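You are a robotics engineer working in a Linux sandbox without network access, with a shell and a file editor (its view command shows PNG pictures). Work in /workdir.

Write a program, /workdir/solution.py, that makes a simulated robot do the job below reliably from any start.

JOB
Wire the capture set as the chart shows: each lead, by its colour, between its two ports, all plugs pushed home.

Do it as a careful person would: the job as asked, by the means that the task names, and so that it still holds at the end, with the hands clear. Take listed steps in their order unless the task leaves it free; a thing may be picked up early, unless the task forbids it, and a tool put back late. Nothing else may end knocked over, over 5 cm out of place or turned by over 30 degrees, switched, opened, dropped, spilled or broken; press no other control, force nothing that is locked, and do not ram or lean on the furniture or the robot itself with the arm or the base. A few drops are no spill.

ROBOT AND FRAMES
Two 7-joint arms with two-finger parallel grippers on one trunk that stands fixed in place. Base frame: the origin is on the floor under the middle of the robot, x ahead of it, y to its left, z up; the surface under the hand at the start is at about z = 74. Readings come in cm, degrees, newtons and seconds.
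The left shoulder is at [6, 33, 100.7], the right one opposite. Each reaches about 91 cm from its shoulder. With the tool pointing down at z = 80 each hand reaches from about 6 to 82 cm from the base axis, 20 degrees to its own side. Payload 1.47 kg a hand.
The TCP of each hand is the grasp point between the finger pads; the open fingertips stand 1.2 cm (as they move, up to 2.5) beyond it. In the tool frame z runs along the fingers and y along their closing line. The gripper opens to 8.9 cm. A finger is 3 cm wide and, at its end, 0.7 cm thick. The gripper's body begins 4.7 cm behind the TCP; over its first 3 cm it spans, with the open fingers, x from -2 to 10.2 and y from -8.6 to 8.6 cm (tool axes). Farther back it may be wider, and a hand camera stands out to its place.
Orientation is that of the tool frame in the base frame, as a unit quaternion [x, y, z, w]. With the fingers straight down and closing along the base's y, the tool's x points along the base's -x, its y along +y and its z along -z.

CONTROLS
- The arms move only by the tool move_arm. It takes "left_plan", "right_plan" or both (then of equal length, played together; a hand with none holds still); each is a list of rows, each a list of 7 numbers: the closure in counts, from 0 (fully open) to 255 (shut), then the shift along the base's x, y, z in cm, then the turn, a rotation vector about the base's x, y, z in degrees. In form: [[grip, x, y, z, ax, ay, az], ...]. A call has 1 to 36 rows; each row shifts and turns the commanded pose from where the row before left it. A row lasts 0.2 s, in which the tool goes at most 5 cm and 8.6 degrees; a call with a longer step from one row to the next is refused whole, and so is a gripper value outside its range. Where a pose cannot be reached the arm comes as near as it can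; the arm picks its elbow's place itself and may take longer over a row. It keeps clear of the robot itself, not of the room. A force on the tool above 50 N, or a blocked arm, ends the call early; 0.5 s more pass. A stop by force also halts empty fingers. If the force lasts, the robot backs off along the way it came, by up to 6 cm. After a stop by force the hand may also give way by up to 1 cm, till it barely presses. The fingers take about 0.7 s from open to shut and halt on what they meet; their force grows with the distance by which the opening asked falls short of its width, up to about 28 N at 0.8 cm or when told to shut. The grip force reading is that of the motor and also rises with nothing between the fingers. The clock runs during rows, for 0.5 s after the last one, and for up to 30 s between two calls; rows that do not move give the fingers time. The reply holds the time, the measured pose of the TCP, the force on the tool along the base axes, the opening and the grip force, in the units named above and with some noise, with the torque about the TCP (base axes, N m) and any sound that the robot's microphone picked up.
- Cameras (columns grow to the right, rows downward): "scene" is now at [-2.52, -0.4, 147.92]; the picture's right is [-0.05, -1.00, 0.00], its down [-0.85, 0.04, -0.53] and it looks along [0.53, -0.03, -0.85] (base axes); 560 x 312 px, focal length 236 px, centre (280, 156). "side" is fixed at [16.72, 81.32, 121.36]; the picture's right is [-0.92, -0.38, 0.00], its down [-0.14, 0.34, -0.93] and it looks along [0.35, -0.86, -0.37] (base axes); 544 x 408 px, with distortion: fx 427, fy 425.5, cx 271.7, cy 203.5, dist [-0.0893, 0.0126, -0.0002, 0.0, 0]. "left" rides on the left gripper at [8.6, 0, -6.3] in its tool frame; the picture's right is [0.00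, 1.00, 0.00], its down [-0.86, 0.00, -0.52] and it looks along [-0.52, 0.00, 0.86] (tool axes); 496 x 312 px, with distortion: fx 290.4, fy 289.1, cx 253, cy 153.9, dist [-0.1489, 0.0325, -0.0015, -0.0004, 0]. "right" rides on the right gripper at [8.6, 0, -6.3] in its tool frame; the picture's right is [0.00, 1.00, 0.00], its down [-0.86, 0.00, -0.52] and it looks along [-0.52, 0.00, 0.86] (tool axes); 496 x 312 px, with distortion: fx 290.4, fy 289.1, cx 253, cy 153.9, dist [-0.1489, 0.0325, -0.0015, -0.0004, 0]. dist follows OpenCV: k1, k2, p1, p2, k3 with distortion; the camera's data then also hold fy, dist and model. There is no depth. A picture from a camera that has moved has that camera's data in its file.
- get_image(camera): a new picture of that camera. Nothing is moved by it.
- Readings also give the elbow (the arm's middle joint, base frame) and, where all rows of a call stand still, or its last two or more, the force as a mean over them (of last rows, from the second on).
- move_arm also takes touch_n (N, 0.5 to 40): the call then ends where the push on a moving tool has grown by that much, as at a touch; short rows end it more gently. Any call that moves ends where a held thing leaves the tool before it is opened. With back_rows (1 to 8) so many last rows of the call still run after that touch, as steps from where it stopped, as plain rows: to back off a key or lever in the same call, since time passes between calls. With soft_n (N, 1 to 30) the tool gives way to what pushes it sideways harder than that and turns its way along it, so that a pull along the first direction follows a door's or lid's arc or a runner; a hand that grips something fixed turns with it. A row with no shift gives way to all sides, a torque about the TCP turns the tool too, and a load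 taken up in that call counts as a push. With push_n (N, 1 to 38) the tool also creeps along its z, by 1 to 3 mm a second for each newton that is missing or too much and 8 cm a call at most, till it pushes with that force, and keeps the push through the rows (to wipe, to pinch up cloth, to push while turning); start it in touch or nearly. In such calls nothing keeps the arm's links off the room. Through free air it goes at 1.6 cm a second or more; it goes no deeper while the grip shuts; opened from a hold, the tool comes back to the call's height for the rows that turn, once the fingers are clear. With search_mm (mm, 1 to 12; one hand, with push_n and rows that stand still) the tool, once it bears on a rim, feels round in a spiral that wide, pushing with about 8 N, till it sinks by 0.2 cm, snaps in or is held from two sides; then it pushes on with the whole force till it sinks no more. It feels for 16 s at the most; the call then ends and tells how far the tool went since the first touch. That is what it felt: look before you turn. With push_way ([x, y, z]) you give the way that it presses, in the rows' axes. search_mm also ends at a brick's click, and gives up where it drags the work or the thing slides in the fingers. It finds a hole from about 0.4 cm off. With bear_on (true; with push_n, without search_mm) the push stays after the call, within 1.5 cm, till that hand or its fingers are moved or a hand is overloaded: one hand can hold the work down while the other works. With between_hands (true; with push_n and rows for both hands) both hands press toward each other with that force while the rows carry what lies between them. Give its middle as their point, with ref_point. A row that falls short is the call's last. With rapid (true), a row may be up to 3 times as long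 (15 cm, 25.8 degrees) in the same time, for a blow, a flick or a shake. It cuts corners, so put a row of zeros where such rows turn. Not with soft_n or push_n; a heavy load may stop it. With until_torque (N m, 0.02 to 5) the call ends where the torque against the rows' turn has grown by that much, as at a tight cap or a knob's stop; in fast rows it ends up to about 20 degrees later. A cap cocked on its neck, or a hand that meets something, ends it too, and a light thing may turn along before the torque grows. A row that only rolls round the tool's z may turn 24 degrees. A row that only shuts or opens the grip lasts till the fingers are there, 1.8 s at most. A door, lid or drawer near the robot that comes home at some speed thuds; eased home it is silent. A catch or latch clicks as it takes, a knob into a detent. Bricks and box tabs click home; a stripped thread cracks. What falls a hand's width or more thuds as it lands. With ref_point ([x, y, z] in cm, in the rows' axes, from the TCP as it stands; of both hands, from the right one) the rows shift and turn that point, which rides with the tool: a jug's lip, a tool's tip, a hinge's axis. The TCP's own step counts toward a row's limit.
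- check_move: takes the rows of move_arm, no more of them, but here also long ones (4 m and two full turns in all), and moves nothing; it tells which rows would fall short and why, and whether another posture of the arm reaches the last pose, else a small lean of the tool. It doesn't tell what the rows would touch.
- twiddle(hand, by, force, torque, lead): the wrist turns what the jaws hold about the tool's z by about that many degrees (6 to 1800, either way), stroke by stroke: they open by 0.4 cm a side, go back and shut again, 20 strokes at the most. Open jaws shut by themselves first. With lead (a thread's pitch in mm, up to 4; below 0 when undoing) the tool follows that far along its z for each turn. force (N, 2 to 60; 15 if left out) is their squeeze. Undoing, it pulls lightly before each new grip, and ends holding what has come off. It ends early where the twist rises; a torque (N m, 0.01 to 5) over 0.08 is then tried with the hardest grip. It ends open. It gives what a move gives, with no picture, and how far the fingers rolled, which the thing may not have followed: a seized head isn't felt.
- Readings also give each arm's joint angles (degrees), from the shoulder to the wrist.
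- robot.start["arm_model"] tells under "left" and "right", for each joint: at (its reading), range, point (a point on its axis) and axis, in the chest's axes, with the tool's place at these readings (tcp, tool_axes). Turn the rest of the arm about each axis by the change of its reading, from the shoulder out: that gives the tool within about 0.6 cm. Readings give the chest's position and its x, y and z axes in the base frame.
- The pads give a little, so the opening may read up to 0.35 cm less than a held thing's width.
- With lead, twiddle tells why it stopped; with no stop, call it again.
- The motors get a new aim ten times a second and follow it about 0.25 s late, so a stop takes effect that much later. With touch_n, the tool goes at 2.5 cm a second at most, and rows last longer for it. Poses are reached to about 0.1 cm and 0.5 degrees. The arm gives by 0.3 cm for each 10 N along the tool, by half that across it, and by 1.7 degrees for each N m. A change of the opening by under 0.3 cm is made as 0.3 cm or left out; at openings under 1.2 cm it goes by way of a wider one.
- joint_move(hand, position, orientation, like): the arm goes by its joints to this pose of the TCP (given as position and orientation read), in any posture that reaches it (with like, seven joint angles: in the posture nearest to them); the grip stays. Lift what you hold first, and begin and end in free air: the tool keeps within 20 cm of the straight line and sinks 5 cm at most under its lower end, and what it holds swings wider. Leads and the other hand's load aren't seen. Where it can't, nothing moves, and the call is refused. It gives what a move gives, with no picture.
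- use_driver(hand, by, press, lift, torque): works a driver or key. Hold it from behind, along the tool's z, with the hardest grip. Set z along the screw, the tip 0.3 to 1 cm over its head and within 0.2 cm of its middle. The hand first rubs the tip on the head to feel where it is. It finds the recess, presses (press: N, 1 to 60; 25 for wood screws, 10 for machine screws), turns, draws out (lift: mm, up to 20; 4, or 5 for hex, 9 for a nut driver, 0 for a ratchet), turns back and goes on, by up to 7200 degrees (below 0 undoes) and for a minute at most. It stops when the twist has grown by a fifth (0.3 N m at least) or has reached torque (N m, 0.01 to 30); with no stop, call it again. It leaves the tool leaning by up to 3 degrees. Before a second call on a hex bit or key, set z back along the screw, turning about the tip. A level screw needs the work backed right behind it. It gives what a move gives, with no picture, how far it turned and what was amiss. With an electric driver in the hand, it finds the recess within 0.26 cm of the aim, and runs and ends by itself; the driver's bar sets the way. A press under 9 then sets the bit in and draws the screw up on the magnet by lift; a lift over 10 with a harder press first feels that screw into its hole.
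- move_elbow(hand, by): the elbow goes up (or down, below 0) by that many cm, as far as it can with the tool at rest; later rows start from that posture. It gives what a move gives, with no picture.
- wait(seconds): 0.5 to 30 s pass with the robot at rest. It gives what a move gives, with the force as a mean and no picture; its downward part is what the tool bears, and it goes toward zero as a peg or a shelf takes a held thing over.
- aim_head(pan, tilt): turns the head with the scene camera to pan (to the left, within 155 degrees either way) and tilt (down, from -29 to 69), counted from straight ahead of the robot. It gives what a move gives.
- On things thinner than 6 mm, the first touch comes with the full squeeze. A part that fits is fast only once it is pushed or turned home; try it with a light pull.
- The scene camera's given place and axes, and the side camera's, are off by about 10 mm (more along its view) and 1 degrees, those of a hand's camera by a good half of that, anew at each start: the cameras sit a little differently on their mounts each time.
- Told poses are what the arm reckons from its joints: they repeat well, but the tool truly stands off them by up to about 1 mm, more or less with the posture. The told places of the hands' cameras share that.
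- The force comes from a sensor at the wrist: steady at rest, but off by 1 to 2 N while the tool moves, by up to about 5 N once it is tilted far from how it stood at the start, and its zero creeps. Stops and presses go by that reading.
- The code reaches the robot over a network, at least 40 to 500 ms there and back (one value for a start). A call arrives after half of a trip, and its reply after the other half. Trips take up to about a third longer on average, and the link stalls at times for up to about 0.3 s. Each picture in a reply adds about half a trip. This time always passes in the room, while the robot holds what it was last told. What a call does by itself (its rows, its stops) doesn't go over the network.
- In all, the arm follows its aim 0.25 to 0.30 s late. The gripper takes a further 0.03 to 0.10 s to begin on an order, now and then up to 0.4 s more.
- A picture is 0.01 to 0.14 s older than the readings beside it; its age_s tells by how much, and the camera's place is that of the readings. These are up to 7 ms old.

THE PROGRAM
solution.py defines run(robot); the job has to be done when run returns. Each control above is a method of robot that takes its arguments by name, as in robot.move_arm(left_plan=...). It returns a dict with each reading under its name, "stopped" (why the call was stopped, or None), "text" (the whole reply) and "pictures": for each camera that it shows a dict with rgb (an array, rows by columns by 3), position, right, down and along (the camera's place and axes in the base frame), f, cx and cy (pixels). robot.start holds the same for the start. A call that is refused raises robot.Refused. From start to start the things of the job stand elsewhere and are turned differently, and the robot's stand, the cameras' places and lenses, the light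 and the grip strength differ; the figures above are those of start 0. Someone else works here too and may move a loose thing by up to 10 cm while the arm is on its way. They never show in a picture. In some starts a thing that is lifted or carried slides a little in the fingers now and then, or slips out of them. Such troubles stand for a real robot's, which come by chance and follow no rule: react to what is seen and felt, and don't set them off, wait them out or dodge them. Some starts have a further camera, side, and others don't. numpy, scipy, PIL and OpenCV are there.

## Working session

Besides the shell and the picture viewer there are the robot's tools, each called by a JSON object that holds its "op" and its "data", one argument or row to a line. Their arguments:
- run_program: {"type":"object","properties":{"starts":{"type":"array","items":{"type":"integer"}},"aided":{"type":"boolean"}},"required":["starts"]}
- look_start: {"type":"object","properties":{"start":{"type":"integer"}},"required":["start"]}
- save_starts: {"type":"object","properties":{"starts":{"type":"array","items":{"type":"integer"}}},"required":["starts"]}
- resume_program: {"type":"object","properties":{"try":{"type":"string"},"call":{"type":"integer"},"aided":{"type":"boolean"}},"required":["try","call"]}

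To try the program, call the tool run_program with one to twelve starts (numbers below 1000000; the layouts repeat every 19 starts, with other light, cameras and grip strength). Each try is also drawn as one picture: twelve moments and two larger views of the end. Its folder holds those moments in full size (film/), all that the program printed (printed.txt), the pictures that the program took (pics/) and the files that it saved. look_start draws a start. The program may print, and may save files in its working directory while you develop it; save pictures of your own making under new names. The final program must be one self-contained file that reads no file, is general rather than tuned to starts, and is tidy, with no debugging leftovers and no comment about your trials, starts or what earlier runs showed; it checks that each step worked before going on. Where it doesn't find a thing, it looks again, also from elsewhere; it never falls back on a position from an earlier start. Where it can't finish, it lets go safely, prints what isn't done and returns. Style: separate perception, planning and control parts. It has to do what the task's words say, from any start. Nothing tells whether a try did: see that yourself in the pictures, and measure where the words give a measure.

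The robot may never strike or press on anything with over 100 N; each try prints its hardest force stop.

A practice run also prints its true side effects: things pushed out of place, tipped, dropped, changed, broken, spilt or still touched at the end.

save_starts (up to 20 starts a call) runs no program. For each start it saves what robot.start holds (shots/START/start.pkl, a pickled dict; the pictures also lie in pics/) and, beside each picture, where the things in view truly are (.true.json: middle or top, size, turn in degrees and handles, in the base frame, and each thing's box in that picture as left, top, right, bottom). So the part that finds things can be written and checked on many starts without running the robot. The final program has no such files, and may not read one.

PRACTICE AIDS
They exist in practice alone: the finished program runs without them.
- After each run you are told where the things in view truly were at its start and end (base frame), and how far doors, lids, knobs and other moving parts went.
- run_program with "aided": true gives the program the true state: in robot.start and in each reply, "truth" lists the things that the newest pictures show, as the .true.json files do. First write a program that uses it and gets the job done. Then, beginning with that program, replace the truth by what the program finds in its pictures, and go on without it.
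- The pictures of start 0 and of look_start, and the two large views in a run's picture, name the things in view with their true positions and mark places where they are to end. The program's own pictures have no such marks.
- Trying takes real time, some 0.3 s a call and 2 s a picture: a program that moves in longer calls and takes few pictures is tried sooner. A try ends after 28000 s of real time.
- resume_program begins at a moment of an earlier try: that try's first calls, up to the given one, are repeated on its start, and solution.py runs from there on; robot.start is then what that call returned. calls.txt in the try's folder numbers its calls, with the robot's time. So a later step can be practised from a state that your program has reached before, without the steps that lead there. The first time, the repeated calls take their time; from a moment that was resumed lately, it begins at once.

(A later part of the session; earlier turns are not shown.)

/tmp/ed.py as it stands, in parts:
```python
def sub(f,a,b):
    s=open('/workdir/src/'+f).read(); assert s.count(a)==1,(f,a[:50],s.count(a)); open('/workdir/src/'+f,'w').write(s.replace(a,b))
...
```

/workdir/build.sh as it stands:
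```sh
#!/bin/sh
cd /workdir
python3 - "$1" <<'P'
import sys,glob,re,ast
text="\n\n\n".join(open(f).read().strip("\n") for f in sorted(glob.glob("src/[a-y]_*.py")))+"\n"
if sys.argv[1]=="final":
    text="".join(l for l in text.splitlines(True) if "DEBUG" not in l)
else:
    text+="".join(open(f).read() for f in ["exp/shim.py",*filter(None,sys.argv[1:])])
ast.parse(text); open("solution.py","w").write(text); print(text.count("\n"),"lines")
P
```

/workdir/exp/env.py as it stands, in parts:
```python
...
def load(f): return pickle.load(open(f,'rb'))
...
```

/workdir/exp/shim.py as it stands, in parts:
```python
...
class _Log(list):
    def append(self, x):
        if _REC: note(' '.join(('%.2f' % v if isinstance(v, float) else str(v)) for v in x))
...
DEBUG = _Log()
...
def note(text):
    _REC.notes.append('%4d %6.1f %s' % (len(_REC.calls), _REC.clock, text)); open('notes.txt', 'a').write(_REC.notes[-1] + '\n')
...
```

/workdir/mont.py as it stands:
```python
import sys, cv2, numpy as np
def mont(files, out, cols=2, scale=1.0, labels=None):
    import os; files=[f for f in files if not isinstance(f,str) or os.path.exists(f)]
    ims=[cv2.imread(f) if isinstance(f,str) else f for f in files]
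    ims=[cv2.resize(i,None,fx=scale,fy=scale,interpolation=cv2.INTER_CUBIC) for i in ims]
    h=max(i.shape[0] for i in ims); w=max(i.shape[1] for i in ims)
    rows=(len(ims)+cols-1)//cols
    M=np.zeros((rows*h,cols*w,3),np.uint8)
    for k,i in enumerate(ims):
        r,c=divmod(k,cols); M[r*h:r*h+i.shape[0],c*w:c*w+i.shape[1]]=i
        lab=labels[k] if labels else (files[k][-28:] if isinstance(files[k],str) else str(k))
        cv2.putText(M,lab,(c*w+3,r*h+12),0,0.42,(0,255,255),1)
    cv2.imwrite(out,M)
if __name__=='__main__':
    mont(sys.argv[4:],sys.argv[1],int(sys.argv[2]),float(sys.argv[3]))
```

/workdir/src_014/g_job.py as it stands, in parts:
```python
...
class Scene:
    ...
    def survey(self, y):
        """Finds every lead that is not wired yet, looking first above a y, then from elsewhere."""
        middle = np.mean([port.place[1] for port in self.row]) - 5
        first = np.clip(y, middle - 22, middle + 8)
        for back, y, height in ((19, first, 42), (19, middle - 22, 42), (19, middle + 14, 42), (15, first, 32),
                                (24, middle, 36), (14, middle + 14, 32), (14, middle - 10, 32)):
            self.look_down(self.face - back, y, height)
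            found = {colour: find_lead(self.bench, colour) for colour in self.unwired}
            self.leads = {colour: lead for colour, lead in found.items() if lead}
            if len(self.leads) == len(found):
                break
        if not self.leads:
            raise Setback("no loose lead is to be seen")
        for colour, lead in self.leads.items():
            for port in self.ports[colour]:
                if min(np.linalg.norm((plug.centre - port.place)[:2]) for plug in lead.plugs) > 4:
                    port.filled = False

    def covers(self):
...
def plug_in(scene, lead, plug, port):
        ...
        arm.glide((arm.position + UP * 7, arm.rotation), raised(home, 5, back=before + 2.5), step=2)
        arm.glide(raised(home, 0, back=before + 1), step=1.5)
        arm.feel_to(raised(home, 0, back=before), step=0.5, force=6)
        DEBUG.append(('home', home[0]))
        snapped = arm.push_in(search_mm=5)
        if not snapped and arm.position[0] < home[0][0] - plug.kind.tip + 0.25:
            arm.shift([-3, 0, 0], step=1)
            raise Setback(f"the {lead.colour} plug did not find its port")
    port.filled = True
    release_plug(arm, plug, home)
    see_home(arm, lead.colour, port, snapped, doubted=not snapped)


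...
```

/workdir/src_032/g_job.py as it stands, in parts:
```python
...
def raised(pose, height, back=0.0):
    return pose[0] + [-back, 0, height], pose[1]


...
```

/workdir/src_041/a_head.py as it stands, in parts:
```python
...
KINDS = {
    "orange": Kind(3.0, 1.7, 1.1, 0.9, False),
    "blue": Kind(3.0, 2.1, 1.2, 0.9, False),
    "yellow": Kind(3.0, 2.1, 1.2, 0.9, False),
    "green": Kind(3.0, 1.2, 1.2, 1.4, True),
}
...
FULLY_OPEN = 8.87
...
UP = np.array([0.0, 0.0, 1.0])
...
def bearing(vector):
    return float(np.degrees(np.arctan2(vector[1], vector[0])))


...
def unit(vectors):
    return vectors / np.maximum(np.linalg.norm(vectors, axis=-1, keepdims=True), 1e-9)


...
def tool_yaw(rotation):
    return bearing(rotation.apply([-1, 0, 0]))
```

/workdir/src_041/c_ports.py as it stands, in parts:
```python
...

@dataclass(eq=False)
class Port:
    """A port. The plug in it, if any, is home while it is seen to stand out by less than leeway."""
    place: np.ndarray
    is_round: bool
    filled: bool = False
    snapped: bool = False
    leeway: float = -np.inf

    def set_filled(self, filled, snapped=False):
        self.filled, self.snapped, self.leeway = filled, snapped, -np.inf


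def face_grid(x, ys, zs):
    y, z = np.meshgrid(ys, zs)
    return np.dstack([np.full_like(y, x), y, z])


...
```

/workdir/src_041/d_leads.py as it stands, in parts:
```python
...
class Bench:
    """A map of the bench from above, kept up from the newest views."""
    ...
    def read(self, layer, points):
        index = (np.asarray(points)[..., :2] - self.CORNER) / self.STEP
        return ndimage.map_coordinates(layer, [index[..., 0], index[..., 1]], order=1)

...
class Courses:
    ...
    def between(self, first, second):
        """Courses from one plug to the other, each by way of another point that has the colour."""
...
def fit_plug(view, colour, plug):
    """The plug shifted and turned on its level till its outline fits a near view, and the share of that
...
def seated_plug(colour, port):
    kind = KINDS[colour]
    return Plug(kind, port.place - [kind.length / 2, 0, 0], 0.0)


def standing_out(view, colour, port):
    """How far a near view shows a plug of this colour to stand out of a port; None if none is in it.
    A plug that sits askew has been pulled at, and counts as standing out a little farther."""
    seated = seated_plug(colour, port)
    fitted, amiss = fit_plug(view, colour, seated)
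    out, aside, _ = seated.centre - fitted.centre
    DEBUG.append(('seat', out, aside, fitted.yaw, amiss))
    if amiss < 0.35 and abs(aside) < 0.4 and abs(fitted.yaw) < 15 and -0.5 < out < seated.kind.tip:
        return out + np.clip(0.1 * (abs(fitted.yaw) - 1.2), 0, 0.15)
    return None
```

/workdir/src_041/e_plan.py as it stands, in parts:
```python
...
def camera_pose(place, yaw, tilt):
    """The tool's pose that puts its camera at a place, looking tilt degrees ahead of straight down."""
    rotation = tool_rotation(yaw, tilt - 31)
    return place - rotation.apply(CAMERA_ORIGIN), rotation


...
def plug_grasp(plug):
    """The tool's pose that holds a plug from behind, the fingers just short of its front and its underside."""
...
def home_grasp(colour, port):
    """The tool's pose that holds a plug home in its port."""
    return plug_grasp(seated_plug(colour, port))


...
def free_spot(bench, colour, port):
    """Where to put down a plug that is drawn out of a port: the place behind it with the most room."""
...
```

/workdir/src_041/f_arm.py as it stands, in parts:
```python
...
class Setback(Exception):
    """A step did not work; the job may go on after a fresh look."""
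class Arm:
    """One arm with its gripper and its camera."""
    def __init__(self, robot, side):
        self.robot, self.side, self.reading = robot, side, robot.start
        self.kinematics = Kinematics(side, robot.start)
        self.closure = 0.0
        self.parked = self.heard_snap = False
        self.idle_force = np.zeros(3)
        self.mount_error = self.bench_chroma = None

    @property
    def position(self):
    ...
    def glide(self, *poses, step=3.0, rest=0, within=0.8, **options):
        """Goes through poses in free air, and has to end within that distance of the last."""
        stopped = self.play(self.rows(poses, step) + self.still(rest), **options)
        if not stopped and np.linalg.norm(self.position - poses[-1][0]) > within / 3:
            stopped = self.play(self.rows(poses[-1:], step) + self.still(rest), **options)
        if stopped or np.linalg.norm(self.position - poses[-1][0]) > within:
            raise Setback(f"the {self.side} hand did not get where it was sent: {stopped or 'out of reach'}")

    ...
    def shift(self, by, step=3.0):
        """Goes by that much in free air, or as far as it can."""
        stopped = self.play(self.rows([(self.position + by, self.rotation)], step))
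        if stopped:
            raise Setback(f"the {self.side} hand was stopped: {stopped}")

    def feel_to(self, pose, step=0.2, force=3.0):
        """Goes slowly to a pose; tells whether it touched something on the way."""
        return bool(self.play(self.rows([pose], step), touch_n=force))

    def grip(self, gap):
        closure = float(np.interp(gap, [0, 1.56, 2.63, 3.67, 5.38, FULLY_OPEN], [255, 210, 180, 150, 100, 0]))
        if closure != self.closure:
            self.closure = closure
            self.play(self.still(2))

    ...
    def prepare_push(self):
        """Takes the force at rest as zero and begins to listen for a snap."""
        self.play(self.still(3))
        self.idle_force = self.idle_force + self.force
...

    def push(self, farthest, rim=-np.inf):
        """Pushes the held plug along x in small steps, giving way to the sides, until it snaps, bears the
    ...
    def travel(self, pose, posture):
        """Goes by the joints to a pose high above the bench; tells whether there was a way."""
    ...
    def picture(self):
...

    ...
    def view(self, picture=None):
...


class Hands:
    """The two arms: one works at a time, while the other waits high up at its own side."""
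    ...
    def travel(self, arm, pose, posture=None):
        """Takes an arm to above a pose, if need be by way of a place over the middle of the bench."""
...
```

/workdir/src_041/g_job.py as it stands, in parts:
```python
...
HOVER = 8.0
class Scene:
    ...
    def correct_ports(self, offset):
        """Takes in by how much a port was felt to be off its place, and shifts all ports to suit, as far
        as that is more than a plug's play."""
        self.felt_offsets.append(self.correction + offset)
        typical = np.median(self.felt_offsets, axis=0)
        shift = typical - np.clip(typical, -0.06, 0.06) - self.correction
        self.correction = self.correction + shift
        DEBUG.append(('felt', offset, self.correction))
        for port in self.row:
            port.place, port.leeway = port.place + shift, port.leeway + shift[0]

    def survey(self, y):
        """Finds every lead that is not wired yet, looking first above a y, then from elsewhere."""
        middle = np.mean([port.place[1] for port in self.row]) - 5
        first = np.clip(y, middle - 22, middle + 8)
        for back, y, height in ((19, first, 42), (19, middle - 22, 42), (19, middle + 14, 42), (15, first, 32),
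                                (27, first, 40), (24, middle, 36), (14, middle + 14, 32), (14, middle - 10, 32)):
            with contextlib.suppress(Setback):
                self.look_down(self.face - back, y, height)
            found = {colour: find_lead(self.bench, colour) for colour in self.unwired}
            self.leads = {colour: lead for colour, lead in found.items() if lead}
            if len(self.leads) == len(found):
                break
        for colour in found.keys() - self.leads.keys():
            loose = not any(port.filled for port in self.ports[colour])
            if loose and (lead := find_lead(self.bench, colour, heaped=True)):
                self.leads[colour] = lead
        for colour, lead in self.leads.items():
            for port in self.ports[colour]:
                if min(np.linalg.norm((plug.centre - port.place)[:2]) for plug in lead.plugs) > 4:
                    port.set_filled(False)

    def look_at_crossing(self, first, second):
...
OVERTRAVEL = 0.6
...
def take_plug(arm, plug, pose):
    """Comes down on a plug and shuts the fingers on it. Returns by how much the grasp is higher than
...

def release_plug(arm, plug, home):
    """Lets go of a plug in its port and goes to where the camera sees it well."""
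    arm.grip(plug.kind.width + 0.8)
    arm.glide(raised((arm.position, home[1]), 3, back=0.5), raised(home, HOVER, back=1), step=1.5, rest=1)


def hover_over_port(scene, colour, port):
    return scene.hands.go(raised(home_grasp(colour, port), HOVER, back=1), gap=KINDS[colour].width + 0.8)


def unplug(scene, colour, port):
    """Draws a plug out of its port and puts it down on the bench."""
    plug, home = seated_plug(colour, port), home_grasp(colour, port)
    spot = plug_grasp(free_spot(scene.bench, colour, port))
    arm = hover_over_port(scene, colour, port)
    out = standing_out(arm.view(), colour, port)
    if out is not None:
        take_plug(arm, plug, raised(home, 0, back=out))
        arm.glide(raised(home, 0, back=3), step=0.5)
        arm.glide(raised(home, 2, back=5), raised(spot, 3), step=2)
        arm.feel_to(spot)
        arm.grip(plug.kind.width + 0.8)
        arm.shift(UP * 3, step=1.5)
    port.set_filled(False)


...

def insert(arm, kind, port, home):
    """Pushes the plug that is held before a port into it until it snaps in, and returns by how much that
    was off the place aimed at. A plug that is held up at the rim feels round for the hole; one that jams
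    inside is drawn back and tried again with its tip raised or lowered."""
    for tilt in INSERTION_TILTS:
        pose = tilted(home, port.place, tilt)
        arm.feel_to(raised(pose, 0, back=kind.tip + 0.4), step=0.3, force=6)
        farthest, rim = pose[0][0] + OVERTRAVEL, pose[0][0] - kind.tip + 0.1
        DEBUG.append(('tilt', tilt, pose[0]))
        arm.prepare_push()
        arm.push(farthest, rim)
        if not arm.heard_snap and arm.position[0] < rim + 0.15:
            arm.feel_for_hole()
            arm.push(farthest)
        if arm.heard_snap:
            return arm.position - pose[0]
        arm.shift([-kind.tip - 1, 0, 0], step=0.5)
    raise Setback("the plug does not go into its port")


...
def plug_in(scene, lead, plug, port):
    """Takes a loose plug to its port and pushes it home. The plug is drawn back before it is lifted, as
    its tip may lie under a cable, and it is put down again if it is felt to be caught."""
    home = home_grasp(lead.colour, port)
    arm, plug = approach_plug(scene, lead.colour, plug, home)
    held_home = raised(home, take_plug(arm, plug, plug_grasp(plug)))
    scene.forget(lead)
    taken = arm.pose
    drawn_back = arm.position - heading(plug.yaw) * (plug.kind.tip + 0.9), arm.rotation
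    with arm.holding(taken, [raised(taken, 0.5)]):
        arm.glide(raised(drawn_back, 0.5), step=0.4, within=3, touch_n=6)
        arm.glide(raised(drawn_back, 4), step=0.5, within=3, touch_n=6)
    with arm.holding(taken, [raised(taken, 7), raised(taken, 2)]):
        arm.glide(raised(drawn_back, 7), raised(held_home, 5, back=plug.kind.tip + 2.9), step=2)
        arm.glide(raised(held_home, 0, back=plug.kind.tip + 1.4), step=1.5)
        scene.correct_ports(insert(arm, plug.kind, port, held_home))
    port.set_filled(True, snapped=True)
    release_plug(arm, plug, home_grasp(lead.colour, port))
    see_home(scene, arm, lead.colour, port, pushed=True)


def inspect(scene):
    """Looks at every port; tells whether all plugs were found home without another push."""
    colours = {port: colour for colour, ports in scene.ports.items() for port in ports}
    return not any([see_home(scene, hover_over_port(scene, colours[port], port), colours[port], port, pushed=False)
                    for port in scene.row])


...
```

```bash
cd /workdir && cat > /tmp/e2.py <<'E'
exec(open('/tmp/ed.py').read())
between('c_ports.py','@dataclass(eq=False)\nclass Port','def face_grid','''@dataclass(eq=False)
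class Port:
    """A port on a device's front, and whether a plug has been put in it."""
    place: np.ndarray
    is_round: bool
    filled: bool = False


''')
between('d_leads.py','def standing_out',None,'''def plug_front(view, colour, port):
    """The x at which a near view shows the front of a plug's body at a port; None if no plug of this colour
    is in it. A plug that sits askew has been pulled at, and counts as a little farther out."""
    seated = seated_plug(colour, port)
    fitted, amiss = fit_plug(view, colour, seated)
    out, aside, _ = seated.centre - fitted.centre
    DEBUG.append(('seat', out, aside, fitted.yaw, amiss))
    if amiss < 0.35 and abs(aside) < 0.4 and abs(fitted.yaw) < 15 and -0.6 < out < seated.kind.tip:
        return port.place[0] - out - np.clip(0.1 * (abs(fitted.yaw) - 1.2), 0, 0.2)
    return None
''')
sub('g_job.py','port.place, port.leeway = port.place + shift, port.leeway + shift[0]','port.place = port.place + shift')
sub('g_job.py','''> 4:
                    port.set_filled(False)''','''> 4:
                    port.filled = False''')
between('g_job.py','def unplug(','def insert(','''def take_plug_at_port(arm, colour, port, front):
    take_plug(arm, seated_plug(colour, port), raised(home_grasp(colour, port), 0, back=port.place[0] - front))


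def unplug(scene, colour, port):
    """Draws a plug out of its port and puts it down on the bench."""
    home, spot = home_grasp(colour, port), plug_grasp(free_spot(scene.bench, colour, port))
    arm = hover_over_port(scene, colour, port)
    front = plug_front(arm.view(), colour, port)
    if front is not None:
        take_plug_at_port(arm, colour, port, front)
        arm.glide(raised(home, 0, back=3), step=0.5)
        arm.glide(raised(home, 2, back=5), raised(spot, 3), step=2)
        arm.feel_to(spot)
        arm.grip(KINDS[colour].width + 0.8)
        arm.shift(UP * 3, step=1.5)
    port.filled = False


def see_home(scene, arm, colour, port, snapped):
    """Looks at a port from above and pushes its plug on until it is home; tells whether it had to.
    Each camera has an error of its own, so a plug is judged by where this one has seen plugs that were home.
    A plug that has just snapped in and bears a further push is home wherever it is seen."""
    for pushes in range(4):
        front = plug_front(arm.view(), colour, port)
        if front is None:
            port.filled = False
            raise Setback(f"the {colour} plug is not in its port")
        out = arm.seats.get(port, np.median([*arm.seats.values()] or port.place[0])) - front
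        DEBUG.append(('short', arm.side, out))
        if out < (0.35 if snapped or pushes else 0.15) or pushes and (snapped or not arm.seats):
            arm.seats[port] = front
            return pushes > 0
        if pushes < 3:
            take_plug_at_port(arm, colour, port, front)
            arm.prepare_push()
            arm.push(home_grasp(colour, port)[0][0] + OVERTRAVEL)
            snapped = snapped or arm.heard_snap
            release_plug(arm, colour, port)
    unplug(scene, colour, port)
    raise Setback(f"the {colour} plug does not go home")


''')
between('g_job.py','def release_plug(','def hover_over_port','''def release_plug(arm, colour, port):
    """Lets go of a plug in its port and goes to where the camera sees it well."""
    home = home_grasp(colour, port)
    arm.grip(KINDS[colour].width + 0.8)
    arm.glide(raised((arm.position, home[1]), 3, back=0.5), raised(home, HOVER, back=1), step=1.5, rest=1)


''')
sub('g_job.py','''    port.set_filled(True, snapped=True)
    release_plug(arm, plug, home_grasp(lead.colour, port))
    see_home(scene, arm, lead.colour, port, pushed=True)''','''    port.filled = True
    release_plug(arm, lead.colour, port)
    see_home(scene, arm, lead.colour, port, snapped=True)''')
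sub('g_job.py','port, pushed=False)','port, snapped=False)')
sub('f_arm.py','''        self.mount_error = self.bench_chroma = None
''','''        self.mount_error = self.bench_chroma = None
        self.seats = {}
''')
E
python3 /tmp/e2.py && sed -i "/_wrapf('standing_out'/d" exp/shim.py && grep -n "leeway\|set_filled\|standing_out" src/*.py; sed -n 155,176p runs/041_start2089/calls.txt | tr '\n' ';'
cat > exp/t_hook.py <<'E'
def _side_look(robot, arm, other, tag):
    p = other.picture(); cv2.imwrite('s_%s.png' % tag, p['rgb'][..., ::-1] if p['down'][2] < 0 else p['rgb'][::-1, ::-1, ::-1])
    cv2.imwrite('h_%s.png' % tag, arm.picture()['rgb'][::-1, ::-1, ::-1])
def _run(robot):
    st = pickle.load(open('/workdir/shots/18/start.pkl', 'rb'))
    for k in ('arm_model', 'chest position', 'chest axes'): robot.start.setdefault(k, st[k])
    arm, other = Arm(robot, 'left'), Arm(robot, 'right'); arm.closure = 255.0
    note('at %s yaw %.0f gap %.2f' % (arm.position, tool_yaw(arm.rotation), arm.gap))
    target = arm.position + UP * 1
    place = target + np.array([14, -20, 12]); d = unit(target - place)
    pose = camera_pose(place, bearing(d), np.degrees(np.arccos(-d[2])))
    hands = Hands(robot, Bench(74.0)); hands.travel(other, pose); other.glide(pose, within=3)
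    _side_look(robot, arm, other, 'a')
    arm.grip(2.2); _side_look(robot, arm, other, 'b')
    arm.shift(UP * 3, step=1.5); _side_look(robot, arm, other, 'c')
    arm.shift(UP * 5, step=1.5); _side_look(robot, arm, other, 'd')
E
./build.sh exp/t_hook.py
```

```text
155 314.0 s get_image;156 315.6 s move_arm;157 315.7 s get_image;158 325.6 s joint_move;159 327.0 s move_arm;160 327.1 s get_image;161 328.9 s move_arm;162 329.9 s move_arm;163 332.7 s move_arm;164 336.3 s move_arm;165 337.2 s move_arm;166 338.4 s move_arm;167 342.4 s move_arm;168 346.2 s move_arm;169 351.8 s move_arm;170 355.0 s move_arm;171 356.2 s move_arm;172 357.2 s move_arm;173 358.8 s move_arm;174 361.8 s joint_move;175 363.2 s move_arm;176 363.5 s get_image;2253 lines
```

{"op": "resume_program", "data": {
  "try": "041_start2089",
  "call": 170
}}

```text
start 2089: the program ran to its end; ended at 365 s after 13 calls; force stops 0; side effects: cap green lead is still touched; picture: runs/042_start2089/film.png
truly, at the start (base frame, cm): orange lead middle [45.1, 8.8, 74.8]; orange plug middle [55.8, 5.0, 74.5], turned -122.0 degrees; orange plug middle [53.3, 0.9, 74.5], turned -122.0 degrees; blue lead middle [34.8, -4.4, 74.3]; blue plug middle [46.4, -4.8, 74.6], turned -104.0 degrees; blue plug middle [45.2, -9.5, 74.6], turned -104.0 degrees; yellow lead middle [40.2, 16.0, 74.4]; yellow plug middle [48.9, 23.7, 74.6], turned -62.0 degrees; yellow plug middle [51.2, 19.5, 74.6], turned -62.0 degrees; green lead middle [39.2, 12.2, 74.4]; green plug middle [50.7, 13.4, 74.6], turned -95.0 degrees; green plug middle [50.8, 10.0, 74.6], turned -90.0 degrees; lens brush middle [42.0, 34.0, 78.4], turned -90.0 degrees; small spray bottle middle [49.0, 34.5, 79.3], turned -90.0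 degrees; red scrap tray middle [50.0, -24.5, 75.0], turned -90.0 degrees; duster middle [41.4, 49.3, 76.1], its own corners [[33.3, 54.2, 74.3], [40.2, 48.6, 74.1], [37.3, 44.5, 76.2], [49.2, 60.3, 74.1]], 28% lying open
truly, at the end (base frame, cm): orange lead middle [43.9, 3.6, 74.5]; orange plug middle [55.7, 5.3, 74.5], turned -94.0 degrees; orange plug middle [54.4, 0.0, 74.5], turned -97.0 degrees; blue lead middle [38.6, 24.0, 74.3]; blue plug middle [49.8, 28.0, 74.6], turned -93.0 degrees; blue plug middle [49.9, 20.0, 74.6], turned -86.0 degrees; yellow lead middle [35.0, -23.6, 74.3]; yellow plug middle [39.8, -35.3, 74.6], turned -171.0 degrees; yellow plug middle [33.2, -34.1, 74.6], turned -164.0 degrees; green lead middle [36.4, -11.1, 81.3]; green plug middle [42.5, -17.3, 75.5], turned 124.0 degrees; green plug middle [46.2, -14.9, 74.8], turned 155.0 degrees; red scrap tray middle [50.0, -24.5, 75.0], turned -90.0 degrees; direction disc middle [56.6, -35.2, 77.7], turned -90.0 degrees; worn stick module middle [61.0, -25.0, 76.0], turned -90.0 degrees; pink parts holder middle [61.0, -25.0, 74.5], turned -90.0 degrees
end 364.3 13
```

```bash
cd /workdir && cat runs/042_start2089/notes.txt; cat > /tmp/o5.py <<'E'
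import sys,glob,cv2; sys.path.insert(0,'/workdir')
from mont import mont
import numpy as np
run=sys.argv[1]; fs=sorted(glob.glob(f'/workdir/runs/{run}/s_*.png'))+sorted(glob.glob(f'/workdir/runs/{run}/h_*.png'))
mont([cv2.imread(f) for f in fs],'/workdir/v/a.png',int(sys.argv[2]),float(sys.argv[3]),[f.split('/')[-1] for f in fs])
E
python3 /tmp/o5.py 042_start2089 4 0.9
```

```text
   0    0.0 at [32.19 -8.31 76.86] yaw 90 gap 0.32
```

View /workdir/v/a.png

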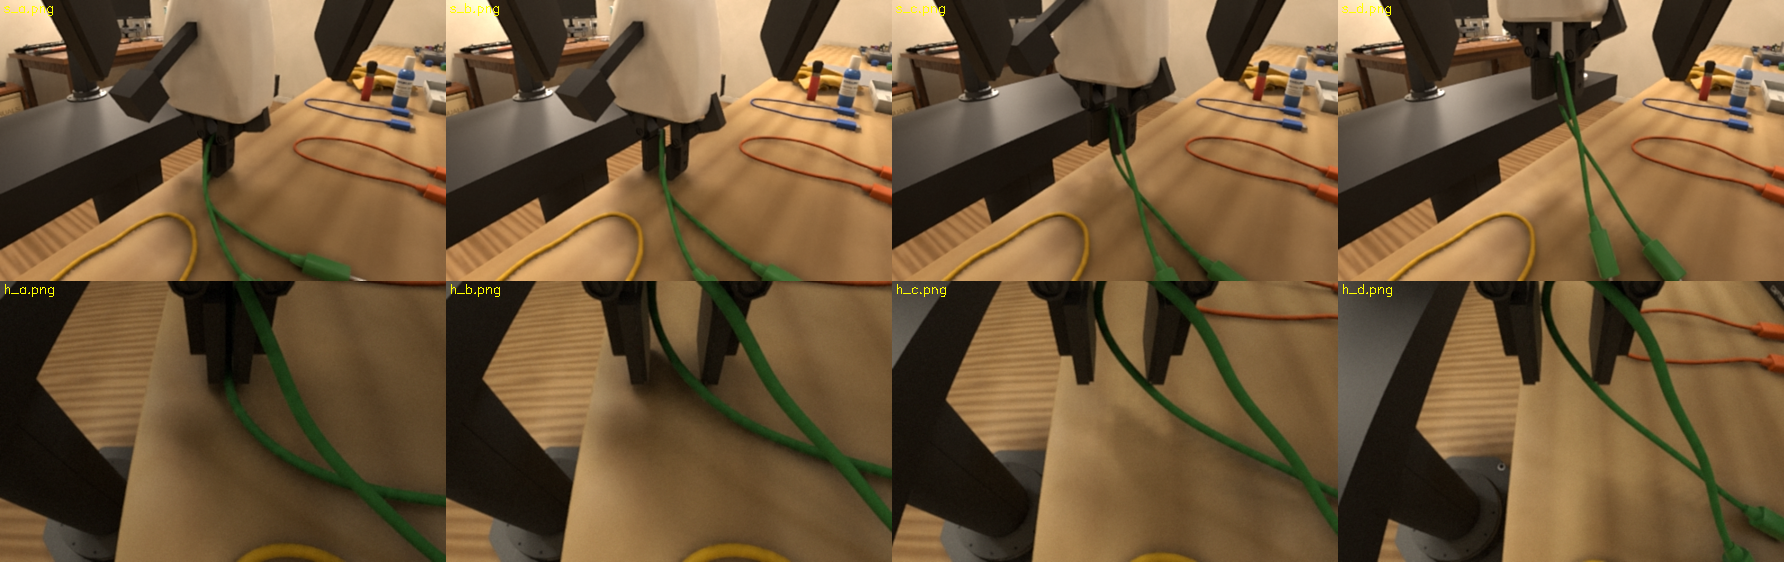

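```bash
cd /workdir && python3 - <<'E'
s=open('exp/t_hook.py').read()
i=s.index("    _side_look(robot, arm, other, 'a')")
open('exp/t_hook.py','w').write(s[:i]+'''    arm.grip(5); _side_look(robot, arm, other, 'a')
    arm.grip(FULLY_OPEN); _side_look(robot, arm, other, 'b')
    arm.shift(UP * 3, step=1.5); _side_look(robot, arm, other, 'c')
    arm.shift(UP * 5, step=1.5); _side_look(robot, arm, other, 'd')
''')
E
./build.sh exp/t_hook.py
```

```text
2253 lines
```

{"op": "resume_program", "data": {
  "try": "041_start2089",
  "call": 170
}}

```text
start 2089: the program ran to its end; ended at 366 s after 14 calls; force stops 0; side effects: none; picture: runs/043_start2089/film.png
truly, at the start (base frame, cm): orange lead middle [45.1, 8.8, 74.8]; orange plug middle [55.8, 5.0, 74.5], turned -122.0 degrees; orange plug middle [53.3, 0.9, 74.5], turned -122.0 degrees; blue lead middle [34.8, -4.4, 74.3]; blue plug middle [46.4, -4.8, 74.6], turned -104.0 degrees; blue plug middle [45.2, -9.5, 74.6], turned -104.0 degrees; yellow lead middle [40.2, 16.0, 74.4]; yellow plug middle [48.9, 23.7, 74.6], turned -62.0 degrees; yellow plug middle [51.2, 19.5, 74.6], turned -62.0 degrees; green lead middle [39.2, 12.2, 74.4]; green plug middle [50.7, 13.4, 74.6], turned -95.0 degrees; green plug middle [50.8, 10.0, 74.6], turned -90.0 degrees; lens brush middle [42.0, 34.0, 78.4], turned -90.0 degrees; small spray bottle middle [49.0, 34.5, 79.3], turned -90.0 degrees; red scrap tray middle [50.0, -24.5, 75.0], turned -90.0 degrees; duster middle [41.4, 49.3, 76.1], its own corners [[33.3, 54.2, 74.3], [40.2, 48.6, 74.1], [37.3, 44.5, 76.2], [49.2, 60.3, 74.1]], 28% lying open
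truly, at the end (base frame, cm): orange lead middle [43.9, 3.6, 74.5]; orange plug middle [55.7, 5.3, 74.5], turned -94.0 degrees; orange plug middle [54.4, 0.0, 74.5], turned -97.0 degrees; blue lead middle [38.6, 24.0, 74.3]; blue plug middle [49.8, 28.0, 74.6], turned -93.0 degrees; blue plug middle [49.9, 20.0, 74.6], turned -86.0 degrees; yellow lead middle [35.0, -23.6, 74.3]; yellow plug middle [39.8, -35.3, 74.6], turned -171.0 degrees; yellow plug middle [33.2, -34.1, 74.6], turned -164.0 degrees; green lead middle [35.6, -12.3, 75.5]; green plug middle [44.4, -19.0, 74.6], turned 148.0 degrees; green plug middle [47.2, -15.5, 74.6], turned 77.0 degrees; red scrap tray middle [50.0, -24.5, 75.0], turned -90.0 degrees; direction disc middle [56.6, -35.2, 77.7], turned -90.0 degrees; worn stick module middle [61.0, -25.0, 76.0], turned -90.0 degrees; pink parts holder middle [61.0, -25.0, 74.5], turned -90.0 degrees
end 366.2 14
```

```bash
cd /workdir && python3 /tmp/o5.py 043_start2089 4 0.8
```

```text
(no output)
```

View /workdir/v/a.png

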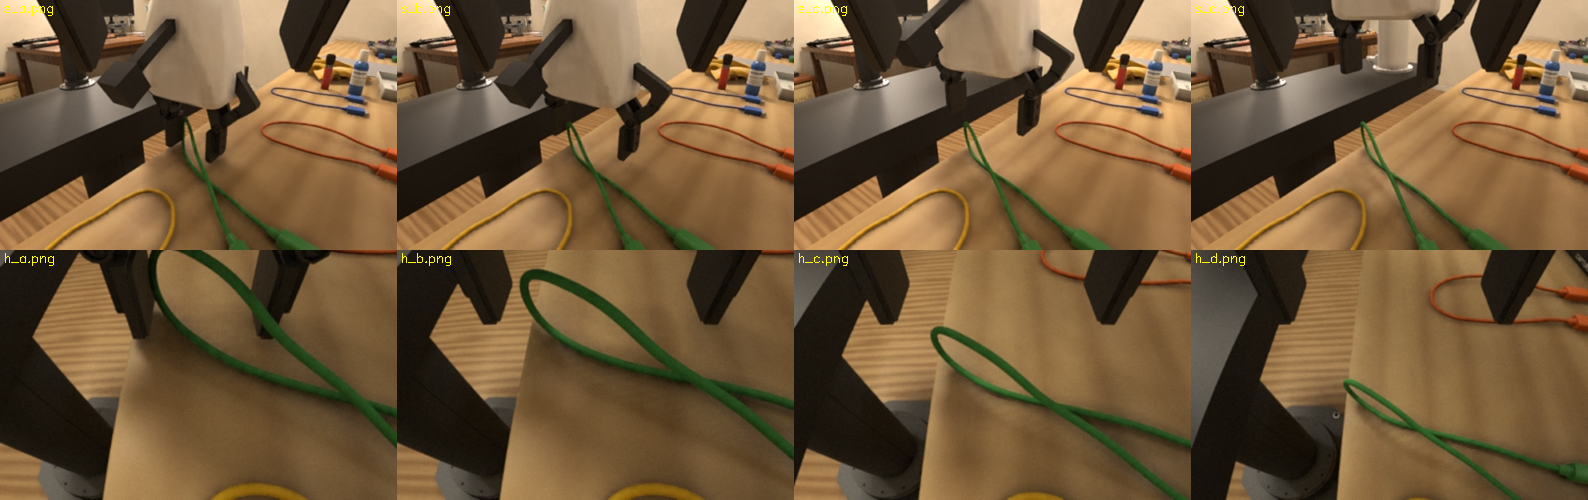

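```bash
cd /workdir && ls && wc -l src/*.py && diff -r src src_041 | head -200
```

```text
build.sh
exp
mont.py
pics
runs
shots
solution.py
solution_041.py
src
src_014
src_024
src_026
src_027
src_032
src_034
src_039
src_040
src_041
start0
t1.py
tab.py
v
   108 src/a_head.py
   164 src/b_camera.py
   118 src/c_ports.py
   395 src/d_leads.py
   634 src/e_plan.py
   262 src/f_arm.py
   482 src/g_job.py
  2163 total
diff -r src/c_ports.py src_041/c_ports.py
8c8
<     """A port on a device's front, and whether a plug has been put in it."""
---
>     """A port. The plug in it, if any, is home while it is seen to stand out by less than leeway."""
11a12,16
>     snapped: bool = False
>     leeway: float = -np.inf
> 
>     def set_filled(self, filled, snapped=False):
>         self.filled, self.snapped, self.leeway = filled, snapped, -np.inf
diff -r src/d_leads.py src_041/d_leads.py
386,388c386,388
< def plug_front(view, colour, port):
<     """The x at which a near view shows the front of a plug's body at a port; None if no plug of this colour
<     is in it. A plug that sits askew has been pulled at, and counts as a little farther out."""
---
> def standing_out(view, colour, port):
>     """How far a near view shows a plug of this colour to stand out of a port; None if none is in it.
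>     A plug that sits askew has been pulled at, and counts as standing out a little farther."""
393,394c393,394
<     if amiss < 0.35 and abs(aside) < 0.4 and abs(fitted.yaw) < 15 and -0.6 < out < seated.kind.tip:
<         return port.place[0] - out - np.clip(0.1 * (abs(fitted.yaw) - 1.2), 0, 0.2)
---
>     if amiss < 0.35 and abs(aside) < 0.4 and abs(fitted.yaw) < 15 and -0.5 < out < seated.kind.tip:
>         return out + np.clip(0.1 * (abs(fitted.yaw) - 1.2), 0, 0.15)
395a396
> 
diff -r src/f_arm.py src_041/f_arm.py
22d21
<         self.seats = {}
diff -r src/g_job.py src_041/g_job.py
90c90
<             port.place = port.place + shift
---
>             port.place, port.leeway = port.place + shift, port.leeway + shift[0]
111c111
<                     port.filled = False
---
>                     port.set_filled(False)
213c213
< def release_plug(arm, colour, port):
---
> def release_plug(arm, plug, home):
215,216c215
<     home = home_grasp(colour, port)
<     arm.grip(KINDS[colour].width + 0.8)
---
>     arm.grip(plug.kind.width + 0.8)
224,227d222
< def take_plug_at_port(arm, colour, port, front):
<     take_plug(arm, seated_plug(colour, port), raised(home_grasp(colour, port), 0, back=port.place[0] - front))
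< 
< 
230c225,226
<     home, spot = home_grasp(colour, port), plug_grasp(free_spot(scene.bench, colour, port))
---
>     plug, home = seated_plug(colour, port), home_grasp(colour, port)
>     spot = plug_grasp(free_spot(scene.bench, colour, port))
232,234c228,230
<     front = plug_front(arm.view(), colour, port)
<     if front is not None:
<         take_plug_at_port(arm, colour, port, front)
---
>     out = standing_out(arm.view(), colour, port)
>     if out is not None:
>         take_plug(arm, plug, raised(home, 0, back=out))
238c234
<         arm.grip(KINDS[colour].width + 0.8)
---
>         arm.grip(plug.kind.width + 0.8)
240c236
<     port.filled = False
---
>     port.set_filled(False)
243c239
< def see_home(scene, arm, colour, port, snapped):
---
> def see_home(scene, arm, colour, port, pushed):
245,246c241,242
<     Each camera has an error of its own, so a plug is judged by where this one has seen plugs that were home.
<     A plug that has just snapped in and bears a further push is home wherever it is seen."""
---
>     Right after a push, a plug is home if it has snapped in and is seen close to the port's face."""
>     plug, home = seated_plug(colour, port), home_grasp(colour, port)
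248,250c244,246
<         front = plug_front(arm.view(), colour, port)
<         if front is None:
<             port.filled = False
---
>         out = standing_out(arm.view(), colour, port)
>         if out is None:
>             port.set_filled(False)
252,255c248,250
<         out = arm.seats.get(port, np.median([*arm.seats.values()] or port.place[0])) - front
<         DEBUG.append(('short', arm.side, out))
<         if out < (0.35 if snapped or pushes else 0.15) or pushes and (snapped or not arm.seats):
<             arm.seats[port] = front
---
>         if (pushed or pushes) and (port.snapped and out < 0.35 or pushes > 1 and out < 0.2):
>             port.leeway = max(out + 0.1, 0.2)
>         if out < port.leeway:
258c253
<             take_plug_at_port(arm, colour, port, front)
---
>             take_plug(arm, plug, raised(home, 0, back=out))
260,262c255,257
<             arm.push(home_grasp(colour, port)[0][0] + OVERTRAVEL)
<             snapped = snapped or arm.heard_snap
<             release_plug(arm, colour, port)
---
>             arm.push(home[0][0] + OVERTRAVEL)
>             port.snapped |= arm.heard_snap
>             release_plug(arm, plug, home)
338,340c333,335
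<     port.filled = True
<     release_plug(arm, lead.colour, port)
<     see_home(scene, arm, lead.colour, port, snapped=True)
---
>     port.set_filled(True, snapped=True)
>     release_plug(arm, plug, home_grasp(lead.colour, port))
>     see_home(scene, arm, lead.colour, port, pushed=True)
346c341
<     return not any([see_home(scene, hover_over_port(scene, colours[port], port), colours[port], port, snapped=False)
---
>     return not any([see_home(scene, hover_over_port(scene, colours[port], port), colours[port], port, pushed=False)
```

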